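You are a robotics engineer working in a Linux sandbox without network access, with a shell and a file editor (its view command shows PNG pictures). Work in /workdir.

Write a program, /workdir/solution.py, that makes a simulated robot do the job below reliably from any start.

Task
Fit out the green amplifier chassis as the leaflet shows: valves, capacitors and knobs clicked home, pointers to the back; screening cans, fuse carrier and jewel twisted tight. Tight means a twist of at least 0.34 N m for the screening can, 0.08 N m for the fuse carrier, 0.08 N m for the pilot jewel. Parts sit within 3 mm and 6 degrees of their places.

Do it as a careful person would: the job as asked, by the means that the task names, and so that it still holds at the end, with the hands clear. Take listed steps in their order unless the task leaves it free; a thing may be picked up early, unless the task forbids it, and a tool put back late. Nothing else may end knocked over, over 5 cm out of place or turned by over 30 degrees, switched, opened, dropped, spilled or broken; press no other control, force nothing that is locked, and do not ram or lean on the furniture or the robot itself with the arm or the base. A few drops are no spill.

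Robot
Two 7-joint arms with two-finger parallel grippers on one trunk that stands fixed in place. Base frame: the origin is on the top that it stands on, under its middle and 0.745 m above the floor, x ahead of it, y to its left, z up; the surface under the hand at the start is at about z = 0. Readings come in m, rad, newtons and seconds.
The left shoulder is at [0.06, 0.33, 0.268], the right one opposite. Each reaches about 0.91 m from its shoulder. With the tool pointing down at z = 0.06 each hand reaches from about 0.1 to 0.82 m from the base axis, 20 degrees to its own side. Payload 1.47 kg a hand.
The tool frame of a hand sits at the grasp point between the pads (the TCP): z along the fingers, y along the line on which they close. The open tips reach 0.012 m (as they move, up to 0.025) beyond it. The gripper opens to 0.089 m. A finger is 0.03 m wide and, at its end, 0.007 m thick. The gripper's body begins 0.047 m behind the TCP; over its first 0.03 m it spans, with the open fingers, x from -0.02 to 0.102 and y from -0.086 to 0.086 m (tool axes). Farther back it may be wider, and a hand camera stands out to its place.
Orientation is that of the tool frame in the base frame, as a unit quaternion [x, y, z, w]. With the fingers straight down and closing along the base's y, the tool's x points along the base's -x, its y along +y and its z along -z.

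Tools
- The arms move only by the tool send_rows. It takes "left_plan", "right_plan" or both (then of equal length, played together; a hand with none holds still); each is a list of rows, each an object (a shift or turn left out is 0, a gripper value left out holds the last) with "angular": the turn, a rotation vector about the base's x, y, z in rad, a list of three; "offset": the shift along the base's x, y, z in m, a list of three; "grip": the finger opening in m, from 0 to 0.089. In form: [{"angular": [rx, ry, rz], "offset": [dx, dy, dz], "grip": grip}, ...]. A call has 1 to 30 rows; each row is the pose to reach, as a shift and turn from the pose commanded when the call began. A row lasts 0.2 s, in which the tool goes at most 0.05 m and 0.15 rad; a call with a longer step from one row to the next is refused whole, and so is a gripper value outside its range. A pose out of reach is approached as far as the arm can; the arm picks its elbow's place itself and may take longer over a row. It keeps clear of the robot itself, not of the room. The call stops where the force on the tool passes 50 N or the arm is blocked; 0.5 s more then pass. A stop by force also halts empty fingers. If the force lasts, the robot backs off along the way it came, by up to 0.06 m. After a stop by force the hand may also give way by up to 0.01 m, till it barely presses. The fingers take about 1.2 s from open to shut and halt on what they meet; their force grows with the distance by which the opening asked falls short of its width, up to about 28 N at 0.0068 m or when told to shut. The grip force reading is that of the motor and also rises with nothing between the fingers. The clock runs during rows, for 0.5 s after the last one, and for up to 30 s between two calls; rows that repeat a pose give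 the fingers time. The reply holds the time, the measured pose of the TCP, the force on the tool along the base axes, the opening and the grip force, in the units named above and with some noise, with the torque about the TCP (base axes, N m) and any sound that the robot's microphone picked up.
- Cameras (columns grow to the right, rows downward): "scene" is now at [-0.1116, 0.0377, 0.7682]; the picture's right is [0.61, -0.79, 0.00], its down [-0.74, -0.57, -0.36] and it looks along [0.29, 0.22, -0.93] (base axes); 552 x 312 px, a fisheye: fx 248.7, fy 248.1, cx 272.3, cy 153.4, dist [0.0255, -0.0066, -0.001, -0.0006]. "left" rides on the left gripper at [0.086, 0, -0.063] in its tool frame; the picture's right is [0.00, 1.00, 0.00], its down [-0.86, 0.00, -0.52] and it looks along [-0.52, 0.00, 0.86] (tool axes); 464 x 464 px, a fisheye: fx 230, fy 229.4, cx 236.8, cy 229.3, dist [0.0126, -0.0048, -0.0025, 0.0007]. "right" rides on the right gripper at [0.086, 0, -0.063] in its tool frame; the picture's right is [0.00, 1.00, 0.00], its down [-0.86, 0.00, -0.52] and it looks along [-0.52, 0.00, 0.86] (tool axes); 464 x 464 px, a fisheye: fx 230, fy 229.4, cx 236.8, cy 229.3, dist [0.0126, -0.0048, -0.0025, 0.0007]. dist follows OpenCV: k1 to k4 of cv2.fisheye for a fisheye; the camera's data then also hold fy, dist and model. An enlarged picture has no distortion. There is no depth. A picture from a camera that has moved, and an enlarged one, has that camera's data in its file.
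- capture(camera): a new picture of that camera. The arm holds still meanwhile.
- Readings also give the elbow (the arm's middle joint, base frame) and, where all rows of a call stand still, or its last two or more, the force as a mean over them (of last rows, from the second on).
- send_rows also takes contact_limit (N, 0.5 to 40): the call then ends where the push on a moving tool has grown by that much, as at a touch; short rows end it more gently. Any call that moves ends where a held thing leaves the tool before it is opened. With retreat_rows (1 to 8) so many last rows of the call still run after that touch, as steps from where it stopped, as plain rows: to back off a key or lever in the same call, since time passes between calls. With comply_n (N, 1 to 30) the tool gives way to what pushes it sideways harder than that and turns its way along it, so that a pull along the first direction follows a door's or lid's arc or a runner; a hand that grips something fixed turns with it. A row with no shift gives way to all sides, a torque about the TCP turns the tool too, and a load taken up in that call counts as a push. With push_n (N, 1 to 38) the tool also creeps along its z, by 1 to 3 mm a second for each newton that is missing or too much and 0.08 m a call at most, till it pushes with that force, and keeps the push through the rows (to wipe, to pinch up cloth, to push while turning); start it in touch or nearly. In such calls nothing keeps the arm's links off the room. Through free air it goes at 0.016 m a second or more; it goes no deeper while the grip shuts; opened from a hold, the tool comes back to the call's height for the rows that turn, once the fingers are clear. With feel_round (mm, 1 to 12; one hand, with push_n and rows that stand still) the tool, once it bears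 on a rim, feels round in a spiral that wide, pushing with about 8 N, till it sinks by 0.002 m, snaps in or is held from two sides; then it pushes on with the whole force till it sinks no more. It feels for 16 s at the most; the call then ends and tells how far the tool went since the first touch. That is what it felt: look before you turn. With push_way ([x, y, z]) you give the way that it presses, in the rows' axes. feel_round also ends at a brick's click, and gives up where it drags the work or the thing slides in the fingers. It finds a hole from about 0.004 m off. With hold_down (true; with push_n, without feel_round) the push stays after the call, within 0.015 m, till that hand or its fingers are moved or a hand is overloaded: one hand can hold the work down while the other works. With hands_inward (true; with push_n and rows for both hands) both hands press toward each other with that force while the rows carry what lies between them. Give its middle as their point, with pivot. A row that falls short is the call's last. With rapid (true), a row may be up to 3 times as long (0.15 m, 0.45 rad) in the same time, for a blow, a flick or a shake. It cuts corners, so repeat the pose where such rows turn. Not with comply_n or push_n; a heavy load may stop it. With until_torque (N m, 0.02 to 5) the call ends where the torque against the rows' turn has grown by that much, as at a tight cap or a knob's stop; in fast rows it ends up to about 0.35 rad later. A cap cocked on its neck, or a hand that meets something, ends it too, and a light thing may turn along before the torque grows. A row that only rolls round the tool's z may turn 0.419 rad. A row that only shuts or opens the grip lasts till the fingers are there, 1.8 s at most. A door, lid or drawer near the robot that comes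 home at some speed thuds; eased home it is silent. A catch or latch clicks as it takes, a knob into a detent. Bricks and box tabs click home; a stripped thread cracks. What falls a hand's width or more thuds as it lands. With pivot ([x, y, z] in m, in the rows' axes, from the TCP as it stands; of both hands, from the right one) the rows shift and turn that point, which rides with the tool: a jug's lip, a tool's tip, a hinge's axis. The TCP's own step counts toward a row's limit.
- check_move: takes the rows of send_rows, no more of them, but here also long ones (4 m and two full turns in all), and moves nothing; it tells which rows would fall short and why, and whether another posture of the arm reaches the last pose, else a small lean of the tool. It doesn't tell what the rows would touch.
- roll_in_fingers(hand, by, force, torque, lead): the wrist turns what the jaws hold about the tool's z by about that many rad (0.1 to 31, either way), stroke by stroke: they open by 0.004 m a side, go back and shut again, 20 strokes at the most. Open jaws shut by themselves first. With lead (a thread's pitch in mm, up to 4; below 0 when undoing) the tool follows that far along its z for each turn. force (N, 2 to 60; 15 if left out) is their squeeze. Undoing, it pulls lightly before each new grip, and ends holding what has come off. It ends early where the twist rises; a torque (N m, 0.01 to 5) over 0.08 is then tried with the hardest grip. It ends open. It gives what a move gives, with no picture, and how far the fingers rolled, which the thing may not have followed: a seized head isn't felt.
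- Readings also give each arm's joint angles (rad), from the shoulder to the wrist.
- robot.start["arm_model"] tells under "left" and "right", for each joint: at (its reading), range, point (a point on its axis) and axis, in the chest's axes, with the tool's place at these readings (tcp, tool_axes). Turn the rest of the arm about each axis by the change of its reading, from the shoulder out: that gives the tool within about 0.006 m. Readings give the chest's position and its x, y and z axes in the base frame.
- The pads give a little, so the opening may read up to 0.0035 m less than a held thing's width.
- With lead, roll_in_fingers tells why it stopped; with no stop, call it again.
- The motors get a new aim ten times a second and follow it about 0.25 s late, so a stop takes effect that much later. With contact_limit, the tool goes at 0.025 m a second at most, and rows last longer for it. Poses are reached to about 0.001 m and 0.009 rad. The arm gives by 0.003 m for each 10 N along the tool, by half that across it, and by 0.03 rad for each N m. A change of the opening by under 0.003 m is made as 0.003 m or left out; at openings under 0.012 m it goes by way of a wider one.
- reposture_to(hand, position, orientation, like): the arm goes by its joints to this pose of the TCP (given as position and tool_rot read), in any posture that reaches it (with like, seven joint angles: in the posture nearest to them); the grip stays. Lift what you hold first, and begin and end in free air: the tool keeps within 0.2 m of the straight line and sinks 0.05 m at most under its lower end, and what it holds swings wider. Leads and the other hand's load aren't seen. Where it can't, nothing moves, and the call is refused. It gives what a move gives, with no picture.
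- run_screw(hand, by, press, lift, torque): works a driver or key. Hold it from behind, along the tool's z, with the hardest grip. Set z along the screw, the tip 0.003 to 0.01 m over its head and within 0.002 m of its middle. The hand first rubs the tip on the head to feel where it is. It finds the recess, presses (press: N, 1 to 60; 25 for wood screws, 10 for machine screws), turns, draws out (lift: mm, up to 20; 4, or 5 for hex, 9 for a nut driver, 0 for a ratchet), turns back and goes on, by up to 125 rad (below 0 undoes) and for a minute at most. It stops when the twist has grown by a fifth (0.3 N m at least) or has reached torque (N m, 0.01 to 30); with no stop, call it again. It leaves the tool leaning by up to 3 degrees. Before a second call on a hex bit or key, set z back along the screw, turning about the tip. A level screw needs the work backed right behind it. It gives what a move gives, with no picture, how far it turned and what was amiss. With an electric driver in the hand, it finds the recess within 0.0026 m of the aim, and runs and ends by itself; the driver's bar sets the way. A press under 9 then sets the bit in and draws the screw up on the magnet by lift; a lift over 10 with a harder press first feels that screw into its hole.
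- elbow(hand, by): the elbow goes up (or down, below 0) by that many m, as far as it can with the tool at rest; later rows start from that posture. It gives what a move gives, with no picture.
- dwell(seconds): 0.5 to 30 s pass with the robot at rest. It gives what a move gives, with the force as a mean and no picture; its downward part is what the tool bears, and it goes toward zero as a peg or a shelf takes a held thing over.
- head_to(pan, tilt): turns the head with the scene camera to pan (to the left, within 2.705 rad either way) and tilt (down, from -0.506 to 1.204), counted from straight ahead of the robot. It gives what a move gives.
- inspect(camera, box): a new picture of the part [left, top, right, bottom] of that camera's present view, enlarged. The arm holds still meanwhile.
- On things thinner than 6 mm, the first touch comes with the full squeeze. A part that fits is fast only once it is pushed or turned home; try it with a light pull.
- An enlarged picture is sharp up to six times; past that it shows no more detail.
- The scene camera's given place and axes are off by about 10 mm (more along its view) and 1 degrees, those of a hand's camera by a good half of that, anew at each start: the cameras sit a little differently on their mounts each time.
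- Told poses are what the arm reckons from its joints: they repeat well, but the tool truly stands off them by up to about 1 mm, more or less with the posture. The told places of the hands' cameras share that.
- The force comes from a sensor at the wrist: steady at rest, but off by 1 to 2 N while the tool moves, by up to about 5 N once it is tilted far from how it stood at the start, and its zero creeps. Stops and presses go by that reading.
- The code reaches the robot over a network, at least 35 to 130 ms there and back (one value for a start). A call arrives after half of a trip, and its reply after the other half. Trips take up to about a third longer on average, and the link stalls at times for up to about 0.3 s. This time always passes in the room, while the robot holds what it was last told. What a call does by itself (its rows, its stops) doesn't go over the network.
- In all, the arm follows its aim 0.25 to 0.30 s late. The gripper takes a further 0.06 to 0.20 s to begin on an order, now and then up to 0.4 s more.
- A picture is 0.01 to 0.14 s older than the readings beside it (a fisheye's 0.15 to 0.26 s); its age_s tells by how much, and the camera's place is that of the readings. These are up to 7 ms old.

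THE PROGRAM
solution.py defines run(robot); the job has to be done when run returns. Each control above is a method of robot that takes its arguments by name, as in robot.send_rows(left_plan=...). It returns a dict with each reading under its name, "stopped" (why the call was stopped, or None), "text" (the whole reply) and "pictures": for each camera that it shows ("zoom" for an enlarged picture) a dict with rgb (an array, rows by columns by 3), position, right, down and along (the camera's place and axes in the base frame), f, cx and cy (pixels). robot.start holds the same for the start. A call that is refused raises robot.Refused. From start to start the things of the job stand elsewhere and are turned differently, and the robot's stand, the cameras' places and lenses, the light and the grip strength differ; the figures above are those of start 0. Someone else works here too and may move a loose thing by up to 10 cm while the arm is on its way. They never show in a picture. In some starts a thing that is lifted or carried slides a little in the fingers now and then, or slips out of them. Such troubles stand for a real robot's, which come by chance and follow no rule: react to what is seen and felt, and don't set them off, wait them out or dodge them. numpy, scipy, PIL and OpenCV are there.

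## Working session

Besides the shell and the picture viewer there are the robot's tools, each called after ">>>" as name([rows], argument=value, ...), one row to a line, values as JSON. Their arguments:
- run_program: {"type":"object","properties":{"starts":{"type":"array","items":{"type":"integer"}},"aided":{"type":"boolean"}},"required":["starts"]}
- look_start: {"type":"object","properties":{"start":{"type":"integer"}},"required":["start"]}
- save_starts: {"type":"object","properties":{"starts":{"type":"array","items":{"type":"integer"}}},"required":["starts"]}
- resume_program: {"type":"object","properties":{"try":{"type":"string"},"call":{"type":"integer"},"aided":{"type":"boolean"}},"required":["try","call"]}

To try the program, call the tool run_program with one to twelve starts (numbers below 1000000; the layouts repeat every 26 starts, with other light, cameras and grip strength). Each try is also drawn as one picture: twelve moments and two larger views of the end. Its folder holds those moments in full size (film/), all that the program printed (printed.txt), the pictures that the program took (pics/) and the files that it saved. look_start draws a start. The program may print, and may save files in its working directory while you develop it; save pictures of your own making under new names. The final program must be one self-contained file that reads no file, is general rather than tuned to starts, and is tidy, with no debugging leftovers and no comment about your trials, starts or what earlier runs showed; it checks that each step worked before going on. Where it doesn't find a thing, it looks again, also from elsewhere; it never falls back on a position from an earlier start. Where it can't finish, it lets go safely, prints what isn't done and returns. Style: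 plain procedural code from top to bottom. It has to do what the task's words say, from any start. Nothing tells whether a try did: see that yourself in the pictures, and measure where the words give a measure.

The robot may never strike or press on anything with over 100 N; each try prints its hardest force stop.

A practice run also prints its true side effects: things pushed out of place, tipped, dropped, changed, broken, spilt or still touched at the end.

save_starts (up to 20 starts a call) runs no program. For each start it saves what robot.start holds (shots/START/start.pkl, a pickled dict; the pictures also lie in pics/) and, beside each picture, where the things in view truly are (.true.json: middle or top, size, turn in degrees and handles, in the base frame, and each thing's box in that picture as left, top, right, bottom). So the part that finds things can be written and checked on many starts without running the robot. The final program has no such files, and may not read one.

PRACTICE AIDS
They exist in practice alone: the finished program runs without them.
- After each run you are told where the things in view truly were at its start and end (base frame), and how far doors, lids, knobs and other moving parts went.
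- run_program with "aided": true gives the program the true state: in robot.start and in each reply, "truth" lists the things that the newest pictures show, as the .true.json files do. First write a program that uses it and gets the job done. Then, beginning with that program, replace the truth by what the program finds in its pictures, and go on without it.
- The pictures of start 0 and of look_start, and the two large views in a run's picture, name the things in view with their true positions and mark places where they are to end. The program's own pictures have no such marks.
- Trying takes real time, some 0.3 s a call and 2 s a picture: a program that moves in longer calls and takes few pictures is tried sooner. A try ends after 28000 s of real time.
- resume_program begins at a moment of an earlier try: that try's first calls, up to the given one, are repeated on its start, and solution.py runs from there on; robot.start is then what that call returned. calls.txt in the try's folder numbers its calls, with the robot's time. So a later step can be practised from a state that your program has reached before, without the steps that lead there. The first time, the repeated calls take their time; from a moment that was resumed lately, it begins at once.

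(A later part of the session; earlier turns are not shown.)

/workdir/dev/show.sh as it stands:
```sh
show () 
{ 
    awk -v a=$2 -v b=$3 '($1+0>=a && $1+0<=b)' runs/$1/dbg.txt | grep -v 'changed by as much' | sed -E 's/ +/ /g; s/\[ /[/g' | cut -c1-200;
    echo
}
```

```bash
cd /workdir; . dev/show.sh; show 030_start29 630 1000 | cut -c1-190 | head -120
```

```text
 631 1038.5 examine 0 can [300. 103. 47.] sc -366 col 0.01 sh 0.31 err [-74.1 -230.9 -52.3] tilt 0/0 vote 0.3
 634 1042.4 examine 1 can [300. 105. 47.] sc -5765 col -1.21 sh 0.21 err [-72.5 -232. -52.3] tilt 0/0 vote 0.5
 634 1042.4 not there: can [287. 108. 27.]
 644 1051.3 examine 0 can [197. 283. 16.] sc 1378 col 0.49 sh 0.54 err [36.7 182. 2.1] tilt 96/90 vote 0.0
 647 1058.1 examine 1 can [198. 287. 13.] sc 2488 col 0.47 sh 0.54 err [38.4 178.3 -0.7] tilt 105/90 vote 0.4
 647 1058.1 not there: can [197. 283. 15.]
 651 1064.7 examine 0 can [167. 212. 15.] sc -5204 col -2.45 sh 0.31 err [97.6 -214.5 -84.4] tilt 90/0 vote 0.0
 651 1064.7 not there: can [173. 216. 15.]
 721 1096.0 survey 45 tiles; leaflet True
 724 1120.5 examine 0 can [-61. -313. 25.] sc 5031 col 1.18 sh 0.94 err [-145.1 285. -74.4] tilt 95/0 vote 0.0
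 727 1124.9 examine 1 can [-60. -311. 17.] sc 8422 col 1.03 sh 0.94 err [-145. 283.5 -82.5] tilt 94/0 vote 0.8
 730 1130.9 examine 2 can [-60. -311. 16.] sc 13443 col 1.14 sh 0.94 err [-144.4 283.9 -82.7] tilt 93/0 vote 0.2
 733 1134.6 examine 3 can [-60. -312. 17.] sc 17053 col 0.99 sh 0.95 err [-144.8 283.8 -82.5] tilt 94/0 vote 0.6
 733 1134.6 rest plan can [-60. -312. 17.] cost -0.3 -> [-100. -270. 35.] [-0. 0. 1.]
 736 1139.7 before can [-60. -312. 17.] sc 4175 col 1.22 sh 0.97 err [-145.2 283.7 -82.5] tilt 94/0 shift [-0.4 -0.1 0. ]
 738 1145.4 gripped 30.8 of 29.0 [0.2, 0.3, 0.0] off [-0.22 1.23 0.28]
 746 1156.5 put down [1.19 0.13 14.15] [-1.0, -0.7, 0.6]
 753 1163.2 examine 0 can [-102. -271. 52.] sc 1801 col 0.54 sh 0.96 err [-86.4 285.4 -46.8] tilt 179/0 vote 0.8
 756 1166.7 examine 1 can [-100. -270. 47.] sc 5330 col 0.54 sh 0.96 err [-86.6 282.8 -52.1] tilt 174/0 vote 0.7
 760 1172.5 examine 2 can [-100. -270. 48.] sc 7814 col 0.51 sh 0.92 err [-87.3 282.4 -51.2] tilt 175/0 vote 0.8
 763 1177.1 examine 3 can [-101. -271. 48.] sc 10447 col 0.43 sh 0.92 err [-86.9 284.4 -50.7] tilt 178/0 vote 0.4
 763 1177.1 rest plan can [-101. -271. 48.] cost 3.6 -> [320. 70. 32.] [0.7 0.7 -0. ]
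 768 1188.0 before can [-104. -273. 48.] sc 3171 col 0.46 sh 0.90 err [-86. 287.5 -50.7] tilt 178/0 shift [1. 3.1 -0. ]
 770 1193.8 gripped 31.6 of 29.2 [-0.2, 0.2, -0.1] off [-0.29 0.9 0.3 ]
 776 1203.8 put down [-0.41 0.49 -1.04] [-1.3, 0.2, 0.6]
 783 1210.6 examine 0 can [317. 72. 25.] sc 5646 col 1.78 sh 0.94 err [-108.2 -220.9 -74.1] tilt 86/0 vote 0.0
 786 1214.8 examine 1 can [318. 71. 28.] sc 9401 col 1.24 sh 0.96 err [-109. -220.4 -71.2] tilt 93/0 vote 0.7
 789 1219.6 examine 2 can [318. 71. 27.] sc 13713 col 1.23 sh 0.93 err [-108.9 -220.6 -72.4] tilt 90/0 vote 0.8
 792 1225.2 examine 3 can [318. 71. 27.] sc 18176 col 1.17 sh 0.93 err [-109. -220.7 -72.4] tilt 90/0 vote 0.8
 792 1225.2 fit plan [318. 71. 27.] cost 0.9 lean 52
 796 1230.8 before can [321. 71. 27.] sc 3067 col 0.63 sh 0.90 err [-110.9 -222.5 -72.4] tilt 90/0 shift [-1.9 -1.8 0. ]
 798 1235.8 gripped 30.8 of 29.2 [-0.3, 0.5, -0.1] off [-0.02 -0.39 -0.19]
 804 1242.9 in hand can [131. -8. 186.] sc 1789 col 0.26 sh 0.93 err [41.9 -12.7 -88.4] tilt 4/0 | moved [5.6 -0.2 -4.7] rot [-0.3 4.4 -0.3] was sh 0.62 err [36.3 -12.6 -83.7] tilt 0/0
 806 1246.8 press 6 at [129.7 -8.5 141.1] [-1.3, 0.5, 7.3] 
 808 1247.6 in hand can [132. -7. 177.] sc 1671 col 0.24 sh 0.94 err [32.6 -13.3 -83.9] tilt 4/0 | moved [0.8 -0.1 -0.9] rot [-0.2 0.2 -0.2] was sh 0.93 err [31.7 -13.2 -83.1] tilt 4/0
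 810 1251.1 press 6 at [130.6 -8.1 140.9] [-1.1, 0.1, 4.9] 
 812 1252.0 in hand can [134. -7. 177.] sc 2073 col 0.44 sh 0.96 err [32.3 -12.5 -85.4] tilt 6/0 | moved [1. 0.1 -1.5] rot [0.1 1.6 0.1] was sh 0.88 err [31.3 -12.6 -83.9] tilt 4/0
 814 1254.0 INSERT FAILED
 818 1261.0 put down [0.28 0.41 1.71] [0.2, 0.7, 0.7]
 833 1275.8 CHASSIS 4 12 (array([0.02, -0.26, 0.09]), np.float64(0.017617341180709765))
 836 1279.1 examine 0 can [314. 72. 23.] sc 5693 col 1.79 sh 0.95 err [-105.4 -218.9 -76.2] tilt 85/0 vote 0.0
 839 1282.8 examine 1 can [313. 72. 24.] sc 9194 col 1.25 sh 0.95 err [-105.2 -218.2 -74.7] tilt 99/0 vote 0.3
 842 1287.2 examine 2 can [314. 71. 27.] sc 13720 col 1.19 sh 0.93 err [-106.1 -218.7 -72.5] tilt 90/0 vote 0.8
 845 1293.0 examine 3 can [315. 71. 27.] sc 17915 col 1.12 sh 0.93 err [-106.4 -218.5 -72.5] tilt 90/0 vote 0.7
 845 1293.0 fit plan [315. 71. 27.] cost 1.0 lean 60
 849 1301.9 before can [314. 72. 27.] sc 5652 col 1.84 sh 0.84 err [-105.9 -218.8 -72.5] tilt 90/0 shift [0.5 -0.2 -0. ]
 851 1306.9 gripped 31.1 of 29.1 [-0.3, 0.5, -0.3] off [-0.87 0.04 -0.65]
 857 1314.4 in hand can [133. -7. 179.] sc -684 col -1.23 sh 0.94 err [-46.4 15.2 -79.3] tilt 1/0 | moved [0.9 -0.2 -1.9] rot [0.2 -0.3 -0.4] was sh 0.91 err [-47.3 15.4 -77.4] tilt 0/0
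 859 1318.2 press 6 at [131. -7.4 133.6] [-1.5, 0.8, 3.8] 
 861 1319.0 in hand can [134. -6. 167.] sc -947 col -1.31 sh 0.95 err [-35. 14.5 -74.8] tilt 7/0 | moved [3.2 -0.2 -2.4] rot [0.3 -6.7 -0.4] was sh 0.91 err [-38.2 14.8 -72.5] tilt 0/0
 863 1322.3 press 6 at [130.3 -7.7 132.4] [-0.9, 1.0, 5.4] 
 865 1323.0 in hand can [131. -8. 167.] sc -861 col -1.30 sh 0.95 err [-28.3 15.7 -75.6] tilt 1/0 | moved [1.1 -0.1 -0.7] rot [0.1 -0.4 -0.2] was sh 0.95 err [-29.4 15.8 -75. ] tilt 0/0
 867 1326.3 press 6 at [129.9 -8. 132.6] [-0.5, 0.6, 5.4] 
 869 1327.1 in hand can [128. -9. 168.] sc -754 col -1.29 sh 0.95 err [-29.8 15.7 -74.1] tilt 1/0 | moved [-1.2 -0. 0.7] rot [0.1 -0.2 -0.2] was sh 0.95 err [-28.6 15.8 -74.8] tilt 1/0
 871 1330.3 press 6 at [131.2 -8. 132.6] [0.2, 1.2, 6.0] 
 873 1331.1 in hand can [132. -8. 167.] sc -866 col -1.30 sh 0.95 err [-27.3 16.3 -76.4] tilt 1/0 | moved [1.2 -0.1 -0.7] rot [0.1 -0.5 -0.2] was sh 0.95 err [-28.5 16.4 -75.7] tilt 0/0
 875 1334.3 press 6 at [131.5 -9.3 132.7] [-0.6, 0.4, 5.3] 
 877 1335.1 in hand can [131. -10. 168.] sc -796 col -1.31 sh 0.96 err [-29.2 18. -75.2] tilt 1/0 | moved [-0.8 -0. 0.7] rot [0.1 -1.2 -0.1] was sh 0.95 err [-28.4 18. -75.9] tilt 0/0
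 879 1338.4 press 6 at [130.4 -7.2 132.9] [-1.6, 1.1, 4.2] 
 881 1339.9 INSERT FAILED
 885 1347.0 put down [0.63 -0.16 -0.65] [-0.5, 0.2, 0.1]
 900 1363.4 CHASSIS 4 12 (array([0.04, 0.06, 0.06]), np.float64(-0.007280567048024463))
 904 1367.5 examine 0 can [313. 73. 26.] sc 5656 col 1.72 sh 0.95 err [-104.6 -218.9 -72.9] tilt 81/0 vote 0.0
 907 1371.6 examine 1 can [314. 73. 24.] sc 9080 col 1.30 sh 0.94 err [-104.3 -219.2 -74.9] tilt 99/0 vote 0.4
 910 1376.0 examine 2 can [314. 73. 27.] sc 13900 col 1.24 sh 0.93 err [-104.8 -219.1 -72.1] tilt 85/0 vote 0.7
 913 1381.6 examine 3 can [314. 72. 27.] sc 18121 col 1.16 sh 0.93 err [-105.3 -219.3 -72.4] tilt 90/0 vote 1.0
 913 1381.6 fit plan [314. 72. 27.] cost 1.0 lean 60
 917 1386.7 before can [316. 72. 27.] sc 3013 col 0.57 sh 0.91 err [-106.4 -220.2 -72.4] tilt 90/0 shift [-1.1 -0.9 -0. ]
 919 1391.7 gripped 30.8 of 29.2 [-0.1, 0.2, 0.0] off [-0.11 0.38 0.81]
 925 1399.3 in hand can [133. -9. 183.] sc 1760 col 0.00 sh 0.90 err [48.9 0. -83.7] tilt 1/0 | moved [3.1 -0.2 -3.7] rot [-0.3 0.1 -0.4] was sh 0.66 err [45.8 0.2 -80.1] tilt 0/0
 927 1403.1 press 6 at [131.9 -7.7 138.9] [-1.7, 0.8, 5.7] 
 929 1403.9 in hand can [131. -7. 176.] sc 1601 col 0.03 sh 0.91 err [44.3 1.1 -78.1] tilt 6/0 | moved [3. 0.1 0. ] rot [0.1 5.6 0.1] was sh 0.90 err [41.3 1. -78.1] tilt 1/0
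 931 1406.0 INSERT FAILED
 937 1414.7 put down [0.49 -0.32 1.91] [-0.5, 0.7, 0.1]
 952 1429.5 CHASSIS 4 12 (array([-0.07, -0.18, 0.12]), np.float64(0.009615818664454127))
 955 1432.9 examine 0 can [313. 75. 25.] sc 5770 col 1.76 sh 0.90 err [-102.7 -219.8 -74. ] tilt 69/0 vote 0.0
 958 1437.3 examine 1 can [312. 74. 27.] sc 9205 col 1.20 sh 0.94 err [-102.8 -218.6 -72.4] tilt 90/0 vote 0.5
 961 1441.7 examine 2 can [312. 74. 27.] sc 13896 col 1.24 sh 0.93 err [-102.8 -218.7 -72.4] tilt 90/0 vote 1.4
 961 1441.7 fit plan [312. 74. 27.] cost 0.7 lean 60
 965 1447.5 before can [312. 74. 27.] sc 5686 col 1.84 sh 0.85 err [-102.5 -219.1 -72.4] tilt 90/0 shift [0.3 -0.3 0. ]
 967 1452.5 gripped 31.1 of 29.2 [-0.7, 1.1, 0.0] off [-0.43 0.14 0.51]
 973 1459.4 in hand can [134. -8. 177.] sc -922 col -1.28 sh 0.93 err [-43.4 -0.6 -81.1] tilt 8/0 | moved [2.6 -0.1 -1.1] rot [0. -7.5 -0.1] was sh 0.91 err [-46. -0.5 -80. ] tilt 0/0
 975 1463.3 press 6 at [130.4 -7.3 133.9] [-1.3, 0.5, 5.0] 
 977 1464.1 in hand can [130. -8. 170.] sc -687 col -1.22 sh 0.92 err [-39.3 -1.2 -74.1] tilt 1/0 | moved [-1.5 -0.1 0.1] rot [0.1 0.9 -0.2] was sh 0.91 err [-37.8 -1.2 -74.2] tilt 0/0
 979 1467.6 press 6 at [130.1 -7.4 135.1] [-1.9, 1.3, 5.9] 
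 981 1468.4 in hand can [130. -8. 170.] sc -889 col -1.28 sh 0.90 err [-39.6 -0.9 -73.9] tilt 1/0 | moved [-0.2 -0. 0.2] rot [0.1 -0.2 -0.2] was sh 0.91 err [-39.4 -0.9 -74.1] tilt 1/0
 983 1471.9 press 6 at [130.4 -7.7 135.3] [-1.5, 0.5, 5.6] 
 985 1472.6 in hand can [130. -8. 170.] sc -617 col -1.18 sh 0.92 err [-39.7 -0.4 -74.3] tilt 0/0 | moved [-0.1 -0. 0.1] rot [0.1 0.1 -0.2] was sh 0.93 err [-39.6 -0.4 -74.4] tilt 0/0
 987 1476.2 press 6 at [130.2 -7.5 135.3] [-1.5, 0.2, 6.2] 
 989 1477.0 in hand can [130. -8. 170.] sc -725 col -1.25 sh 0.91 err [-40.3 -0.9 -74. ] tilt 1/0 | moved [-0.3 -0. 0.2] rot [0.1 -0.3 -0.2] was sh 0.91 err [-40. -0.9 -74.2] tilt 0/0
 991 1480.5 press 6 at [130.2 -7.3 135. ] [-1.8, 0.5, 4.2] 
 993 1481.3 in hand can [130. -7. 170.] sc -688 col -1.25 sh 0.91 err [-40.1 -0.5 -73.7] tilt 1/0 | moved [-0.4 -0. 0.3] rot [0.1 -0.5 -0.2] was sh 0.92 err [-39.7 -0.5 -74. ] tilt 0/0
 995 1484.8 press 6 at [130.3 -7.7 135. ] [-1.3, -0.2, 5.8] 
 997 1486.3 INSERT FAILED
```

```bash
cd /workdir; cat dev/src/k_work.py dev/src/l_twist.py
```

```text
# ---------------------------------------------------------------- handling

ENTRY = {                                   # mm above its seat at which a part first meets its fitting
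    'knob': 13, 'jewel': 18, 'fuse': 19, 'capacitor': 18, 'small valve': 8, 'can': 63, 'footed valve': 14,
}
TWISTED = {                                 # mm above its seat at which a part rests when it is ready to be turned
    'jewel': 4.5, 'fuse': 5, 'can': 3,
}


def holding(hand):
    """Whether the fingers are still as far apart as the part is wide."""
    return gap_of(hand) > HELD[hand]['width'] - 0.005


def bar(way):
    BARRED.append((way['position'], way['axes']))


def carried(hand):
    return in_base(HELD[hand], *pose_of(hand))


def grip_to(hand, gap):
    if abs(gap_of(hand) - gap) > 0.002:
        set_grip(hand, gap)


def back_out(hand, back):
    """Draw the tool straight back, with the robot's own guard against a touch."""
    return slide(hand, pose_of(hand)[0] + back, step=0.015)


def lift(hand, back):
    """Raise what the hand holds into free air: straight up if there is room, or else the way the hand came."""
    (position, axes), solids = pose_of(hand), obstacles(hand)
    for rise in (0.07 * UP, 0.045 * UP, back + 0.02 * UP, back):
        joints = follow(hand, joints_of(hand), position + rise, axes)
        way = position + np.linspace(0.3, 1, 6)[:, None] * rise
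        if (joints is not None and arm_room(hand, joints[None], tool_balls(hand), solids)[0] > 0.005
                and room_for(way, axes, hand_balls(gap_of(hand)), solids).min() > 0):
            break
    slide(hand, position + min(0.012, rise[2]) * UP, step=0.006)
    slide(hand, position + rise, step=0.015)
    return rise


def still_there(hand, part):
    """Whether the part still lies as it was seen, judged from just before it."""
    view = close_view(hand, part)
    if not view or outline(view, part) is None:
        return True
    fit = rate([view], refine([view], part, (0.003, 0.003, 0.0003, 0.01, 0.01, 0.1)))
    shift, telling = middle_of(fit) - middle_of(part), 0 if part['kind'] == 'knob' else 2
    dbg_fit('before', fit, [view], shift=shift)
    return (merit(fit) > -0.9 and np.linalg.norm(shift) < 0.0045
            and fit['axes'][:, telling] @ part['axes'][:, telling] > 0.99)


def pick(hand, part, found):
    """Take the part as planned and lift it. False if the hand comes away empty."""
    position, axes, back = found['position'], found['axes'], found['back']
    grip_to(hand, found['gap'])
    if not go_and_settle(hand, found['joints'], (position + back, axes)):
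        bar(found)
        return False
    part['examined'] = False
    if not still_there(hand, part) and np.linalg.norm(part.get('doubted', np.inf) - middle_of(part)) > 0.003:
        part['doubted'] = middle_of(part)
        return False
    if slide(hand, position, axes, step=0.02, contact_limit=6):
        set_grip(hand, 0)
        dbg('  gripped %.1f of %.1f' % (gap_of(hand) / MM, found['width'] / MM), NOW[hand + '_ft_force'], 'off', (pose_of(hand)[0] - position) / MM)
        if -0.004 < gap_of(hand) - found['width'] < 0.003:
            HELD[hand] = dict(found['held'], width=found['width'], seen=part)
            forget(part)
            found['rise'] = lift(hand, back)
            return still_held(hand)
        set_grip(hand, min(0.089, max(found['gap'], gap_of(hand) + 0.006)))
    dbg('  pick failed', (pose_of(hand)[0] - position) / MM, NOW[hand + '_ft_force'])
    bar(found)
    back_out(hand, position + back - pose_of(hand)[0])
    return False


def still_held(hand):
    """Whether the part is still in the hand. If it is not, it is noted as lying somewhere below."""
    if not holding(hand):
        call('dwell', seconds=2)
    if gap_of(hand) > 0.004:
        return True
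    print('The %s slipped out of the fingers.' % HELD[hand]['kind'])
    dbg('  SLIPPED at', in_bench(pose_of(hand)[0]).round())
    lying = placed(HELD[hand]['kind'], middle_of(carried(hand)), about_y(np.pi / 2))
    leave(hand, dict(lying, at=lying['at'] + (floor_under(lying['at']) - corners_of(lying)[:, 2].min()) * UP))
    return False


def leave(hand, pose, **state):
    """Note that the held part now has this pose."""
    part = HELD.pop(hand)['seen']
    part.update(at=pose['at'], axes=pose['axes'], **state)
    PARTS.append(part)
    return part


def let_go(hand, back, **state):
    pose = carried(hand)
    set_grip(hand, min(0.089, HELD[hand]['width'] + LET_GO))
    part = leave(hand, pose, **state)
    back_out(hand, back)
    return part


def poses_in_hand(hand):
    """The pose of the part in the hand as it was believed and as the camera sees it now, the likelier first.
    The part may have slid along the pads or swung between them."""
    part, (position, axes) = carried(hand), pose_of(hand)
    view = close_view(hand, part)
    if not view:
        return [HELD[hand]] * 2

    def seen_from(x, z, angle):
        swung = turn(angle * axes[:, 1])
        start = placed(part['kind'], position + swung @ (middle_of(part) - position) + axes @ vec(x, 0, z) * MM,
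                       swung @ part['axes'])
        return rate([view], refine([view], start, (0.003, 0.0005, 0.003, 0.02, 0.15, 0.02), axes=axes))

    def likeliest(fits):
        return max(fits, key=lambda fit: fit['sharp'] - 8 * np.linalg.norm(middle_of(fit) - middle_of(part)))

    shifts, was = ((0, 0), (5, 0), (-5, 0), (0, 6), (0, -6)), rate([view], part)
    fit = likeliest([seen_from(x, z, 0) for x, z in shifts])
    if fit['sharp'] < 0.85:
        fit = likeliest([fit] + [seen_from(x, z, angle) for x, z in shifts for angle in (0.25, -0.25, 0.5, -0.5)])
    seen = dict(HELD[hand], **in_tool(fit, position, axes))
    dbg_fit('in hand', fit, [view], was=was, axes=axes)
    moved = fit['sharp'] - was['sharp'] > (0.09 if fit['sharp'] > 0.9 else 0.15)
    return [seen, HELD[hand]] if moved else [HELD[hand], seen]


def put_down(hand, put):
    """Carry the held part to where the plan puts it, lower it till it touches and let it go."""
    position, axes, back = put['position'], put['axes'], put['back']
    arrived = travel(hand, put['joints'], (position + back, axes))
    if not still_held(hand):
        return
    if not arrived or not slide(hand, position + 0.012 * UP, axes, step=0.015):
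        bar(put)
        return
    for _ in range(3):
        slide(hand, position - 0.003 * UP, axes, step=0.003, contact_limit=4)
        if pose_of(hand)[0][2] < position[2] + 0.002:
            break
    dbg('  put down', (pose_of(hand)[0] - position) / MM, NOW[hand + '_ft_force'])
    if still_held(hand):
        let_go(hand, back)


def get_rid(hand, found):
    """Empty the hand safely: where the part was taken from, on a free spot, or else straight below."""
    if hand in HELD and 'rise' in found:
        joints = follow(hand, found['joints'], found['position'] + found['rise'], found['axes'])
        put_down(hand, dict(found, joints=found['joints'] if joints is None else joints, back=found['rise']))
    for _ in range(3):
        if hand in HELD:
            held, spots = HELD[hand], free_spots(hand, carried(hand))
            put = way_to_put(hand, held, held['width'], rests(held, held['width'], spots), obstacles(hand))
            if put:
                put_down(hand, put)
    if hand in HELD:
        slide(hand, pose_of(hand)[0] * (1, 1, 0), step=0.01, contact_limit=6)
        let_go(hand, 0.06 * UP)


def press(hand, force, **options):
    """Push straight down with this force for a moment. True if something was heard to snap home."""
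    reply = send(hand, [{'offset': [0, 0, 0]}] * 8, push_n=force, push_way=[0, 0, -1], **options)
    dbg('  press', force, 'at', in_bench(carried(hand)['at']).round(1) if hand in HELD else '', NOW[hand + '_ft_force'], reply['stopped'] or '', heard(reply))
    return 'snap' in heard(reply)


def heard(reply):
    return ' '.join(line for line in reply['text'].splitlines() if line.startswith('heard'))


def push_home(hand, goal):
    """Push the held part from just over its fitting into it, and hard only if it has entered. True once it
    has snapped in, or for a part that is twisted, once it lies deep enough."""
    kind = goal['kind']

    def height():
        return (carried(hand)['at'] - goal['at'])[2] / MM

    for _ in range(20):
        before = height()
        if press(hand, 6, comply_n=1):
            return True
        if before - height() < 1.5 or not holding(hand):
            break
    if kind in TWISTED or not holding(hand):
        return holding(hand) and height() < TWISTED[kind] + 5
    before = height()
    if press(hand, 14, comply_n=1):
        return True
    entered = height() < 0.5 * ENTRY[kind] or (before - height() > 1.1 and 'valve' in kind)
    return entered and holding(hand) and (press(hand, 26) or press(hand, 26))


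def insert(hand, put):
    """Bring the held part over its place and into it. False, with the part still held or lost, if it fails."""
    goal = put['goal']
    arrived = go_and_settle(hand, put['joints'], (put['position'] + put['back'], put['axes']))
    if not still_held(hand) or not arrived or not holding(hand):
        return False
    for attempt in range(6):
        likelier, other = poses_in_hand(hand)
        HELD[hand] = other if attempt == 1 else likelier
        position, axes = tool_for(HELD[hand], goal)
        if np.linalg.norm(turn_between(put['axes'], axes)) > 0.17:
            break
        aside = 0.0022 * about_z((0, 0, 0, 2, 1, 3)[attempt] * np.pi / 2) @ unit(np.cross(axes[:, 1], UP)) * (attempt > 1)
        over = position + aside + (ENTRY[goal['kind']] + 4) * MM * UP
        slide(hand, over, axes, step=0.012, contact_limit=8)
        if apart(pose_of(hand), (vec(*over[:2], pose_of(hand)[0][2]), axes)) > 0.004:
            break
        if push_home(hand, goal):
            return True
        if not still_held(hand):
            return False
        slide(hand, vec(*pose_of(hand)[0][:2], over[2] + 0.003), step=0.01)
    slide(hand, put['position'] + put['back'], put['axes'], step=0.015)
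    return False


# ---------------------------------------------------------------- twisting

TWIST_GRIP = {'jewel': 5, 'fuse': 21, 'can': 55}        # mm up the part at which the fingertips hold it


def grip_from_above(hand, part, yaws, sweep):
    """Take hold of a part that stands in its place, with room to turn it clockwise."""
    width = 2 * max(radius for radius, _, _ in HULLS[part['kind']]) * MM
    position = part['at'] + (TWIST_GRIP[part['kind']] * MM + fingertip(width)) * UP
    balls, solids, ways = hand_balls(width + 0.008), obstacles(hand, [part]), []
    for yaw in yaws:
        axes = about_z(BENCH['yaw'] + yaw) @ about_y(np.pi)
        way = way_in(hand, position, axes, balls, solids, [0.05 * UP])
        if way:
            joints = way['joints'] + np.linspace(0, sweep, 7)[:, None] * JOINT_SIGN[hand] * np.eye(7)[6]
            if within_limits(joints).all():
                room = room_for(position, axes @ about_z(vec(0, sweep)), balls, solids).min()
                ways.append(dict(way, cost=way['cost'] - 100 * min(room, 0.005)))
    if not ways:
        return False
    way = min(ways, key=lambda way: way['cost'])
    grip_to(hand, width + 0.008)
    if not travel(hand, way['joints'], (position + way['back'], way['axes'])):
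        bar(way)
        return False
    if slide(hand, position, way['axes'], step=0.02, contact_limit=6):
        NOW['idle torque'] = NOW[hand + '_torque'][2]
        set_grip(hand, 0)
        dbg('  gripped for the twist %.1f of %.1f' % (gap_of(hand) / MM, width / MM), NOW[hand + '_ft_force'], joints_of(hand))
        if abs(gap_of(hand) - width) < 0.003:
            return True
        set_grip(hand, width + 0.008)
    back_out(hand, position + way['back'] - pose_of(hand)[0])
    return False


def screw_in(hand, part):
    """Roll the jewel or the fuse carrier in the fingers until the twist rises."""
    if not any(grip_from_above(hand, part, np.arange(12) * np.pi / 6, 1.0) for _ in range(4)):
        return False
    tight = False
    for _ in range(5):
        reply = call('roll_in_fingers', hand=hand, by=8.0, lead=1.5, torque=0.12, force=15)
        dbg('  roll', in_bench(pose_of(hand)[0]).round(1), reply['text'].split('chest axes')[-1][60:].replace('\n', ' | ')[-200:])
        tight = 'twist' in reply['text']
        if tight:
            break
    back_out(hand, 0.05 * UP)
    return tight


def roll(hand, angle, **options):
    """Turn the tool clockwise, seen from above. True if the twist reached the limit given."""
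    rows = [{'angular': [0, 0, -0.125 * k]} for k in range(1, round(angle / 0.125) + 1)]
    return 'torque' in (send(hand, rows, **options)['stopped'] or '')


def twist_can(hand, part):
    """Turn the can clockwise, pressing it down at first, until the wrist feels more than the twist asked.
    The wrist springs back when it stops, so a short turn follows before the fingers open."""
    strokes = 0
    for _ in range(9):
        if not grip_from_above(hand, part, np.radians([45, 225, 35, 215, 55, 235]), 1.75):
            continue
        load, tight = NOW[hand + '_torque'][2] - NOW['idle torque'], False
        R0 = pose_of(hand)[1]
        if strokes:
            tight = roll(hand, 1.25, until_torque=max(0.05, max(0.36, 0.4 - 0.01 * strokes) - load))
            dbg('  stroke turned %.2f' % turn_between(R0, pose_of(hand)[1])[2], dbg_yaw(hand, part))
            roll(hand, 0.5)
        else:
            roll(hand, 1.75, until_torque=0.45, push_n=5)
        dbg('  twist', strokes, 'load %.2f turned %.2f tq %.2f' % (load, turn_between(R0, pose_of(hand)[1])[2], NOW[hand + '_torque'][2] - NOW['idle torque']), in_bench(pose_of(hand)[0]).round(1), 'TIGHT' if tight else '', dbg_yaw(hand, part))
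        set_grip(hand, 0.038)
        back_out(hand, 0.05 * UP)
        if tight:
            return True
        strokes += 1
    return False
```

```bash
cd /workdir; . dev/show.sh; show 030_start29 0 640 | grep -E 'can|foot|STOCK|survey|not there' | cut -c1-190 | head -80; cat runs/030_start29/printed.txt | cut -c1-300 | head -20; ls runs/030_start29
```

```text
 101 62.4 survey 45 tiles; leaflet True
 117 115.6 examine 0 can [287. 110. 27.] sc 5824 col 2.02 sh 0.78 err [0.2 -1.7 -0.5] tilt 90/90 vote 0.0
 120 119.9 examine 1 can [287. 108. 27.] sc 12411 col 2.07 sh 0.89 err [-0.6 -0.5 -0.4] tilt 90/90 vote 2.7
 135 143.4 examine 0 can [46. 153. 15.] sc 7040 col 2.54 sh 0.83 err [0.5 -1.4 -0.4] tilt 90/90 vote 0.0
 138 148.6 examine 1 can [46. 153. 15.] sc 12869 col 2.29 sh 0.86 err [0.4 -1.4 -0.4] tilt 90/90 vote 0.6
 142 155.0 examine 2 can [47. 153. 15.] sc 19163 col 2.25 sh 0.84 err [0.1 -1.4 -0.4] tilt 90/90 vote 2.5
 156 171.6 not there: knob [-271. 23. 38.]
 171 191.5 examine 0 footed valve [-189. -181. 26.] sc 10097 col 2.52 sh 0.95 err [0.3 0.7 2.6] tilt 100/102
 174 195.7 examine 1 footed valve [-189. -180. 23.] sc 16213 col 2.32 sh 0.94 err [0.3 0.3 -0.3] tilt 100/102
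 183 209.2 examine 0 can [119. -231. 20.] sc 7512 col 2.68 sh 0.81 err [-0.2 1.3 5.1] tilt 90/90 vote 0.0
 186 212.8 examine 1 can [119. -230. 15.] sc 13904 col 2.45 sh 0.92 err [0.3 0.4 -0.4] tilt 90/90 vote 2.7
 209 249.2 examine 0 footed valve [-291. -5. 60.] sc 2981 col 1.74 sh 0.95 err [0.9 -0.7 -0.1] tilt 0/0
 212 254.1 examine 1 footed valve [-291. -5. 60.] sc 8966 col 1.77 sh 0.92 err [0.8 -0.7 -0.1] tilt 0/0
 222 267.5 examine 0 footed valve [-493. 96. 19.] sc 8539 col 2.22 sh 0.95 err [0.2 -2.5 2.8] tilt 90/91
 225 271.5 examine 1 footed valve [-494. 96. 16.] sc 15227 col 2.19 sh 0.91 err [1. -1.9 0.2] tilt 91/91
 225 271.5 STOCK {'knob': 4, 'jewel': 1, 'fuse': 1, 'capacitor': 2, 'small valve': 3, 'can': 3, 'footed valve': 3} unsure ['capacitor'] cpu 122
 225 271.5 rest plan can [47. 153. 15.] cost 2.6 -> [240. 30. 27.] [-0.7 -0.7 0. ]
 230 278.5 before can [46. 153. 15.] sc 7327 col 2.62 sh 0.86 err [0.4 -1.2 -0.4] tilt 90/90 shift [0.3 0.3 0. ]
 243 296.3 examine 0 can [239. 31. 27.] sc 5913 col 2.09 sh 0.76 err [0.5 -1.1 -0.5] tilt 90/90 vote 0.0
 246 300.6 examine 1 can [240. 30. 27.] sc 12390 col 2.11 sh 0.90 err [-0.7 -0.4 -0.4] tilt 90/90 vote 2.1
 340 447.7 not there: jewel [380. 22. 24.]
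 548 903.3 STEP can (39, -8) ref 4 cpu 150
 554 912.2 before can [239. 29. 27.] sc 5879 col 2.10 sh 0.77 err [-1.2 0.5 -0.4] tilt 90/90 shift [-0.4 1. 0. ]
 562 926.8 in hand can [40. -8. 179.] sc 1598 col 0.07 sh 0.87 err [0.2 -0.4 0.2] tilt 2/0 | moved [0.5 -0.1 -0. ] rot [0. 1.5 0. ] was sh 0.87 err [-0.3 -0.4 0.2] tilt 0/0
 586 966.5 STEP can (85, -8) ref 4 cpu 152
 590 971.4 before can [120. -231. 15.] sc 7706 col 2.79 sh 0.84 err [-0.5 0.7 -0.4] tilt 90/90 shift [-0.8 0.2 0.1]
 598 985.2 in hand can [85. -8. 179.] sc 1309 col -0.05 sh 0.89 err [0.4 -0.5 0.3] tilt 1/0 | moved [-0.1 0. 1. ] rot [-0. 0.8 0. ] was sh 0.82 err [0.5 -0.5 -0.7] tilt 0/0
 623 1026.3 STEP can (131, -8) ref 4 cpu 153
 628 1035.0 before can [287. 108. 27.] sc -7065 col -2.79 sh 0.21 err [-61.2 -224.9 -72.4] tilt 90/0 shift [-0.6 0.6 -0. ]
 631 1038.5 examine 0 can [300. 103. 47.] sc -366 col 0.01 sh 0.31 err [-74.1 -230.9 -52.3] tilt 0/0 vote 0.3
 634 1042.4 examine 1 can [300. 105. 47.] sc -5765 col -1.21 sh 0.21 err [-72.5 -232. -52.3] tilt 0/0 vote 0.5
 634 1042.4 not there: can [287. 108. 27.]
Not done: a screening can, a black-footed valve
calls.txt
dbg.txt
film
film.png
ims.pkl
log.pkl
pics
printed.txt
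solution.py
states.pkl
```

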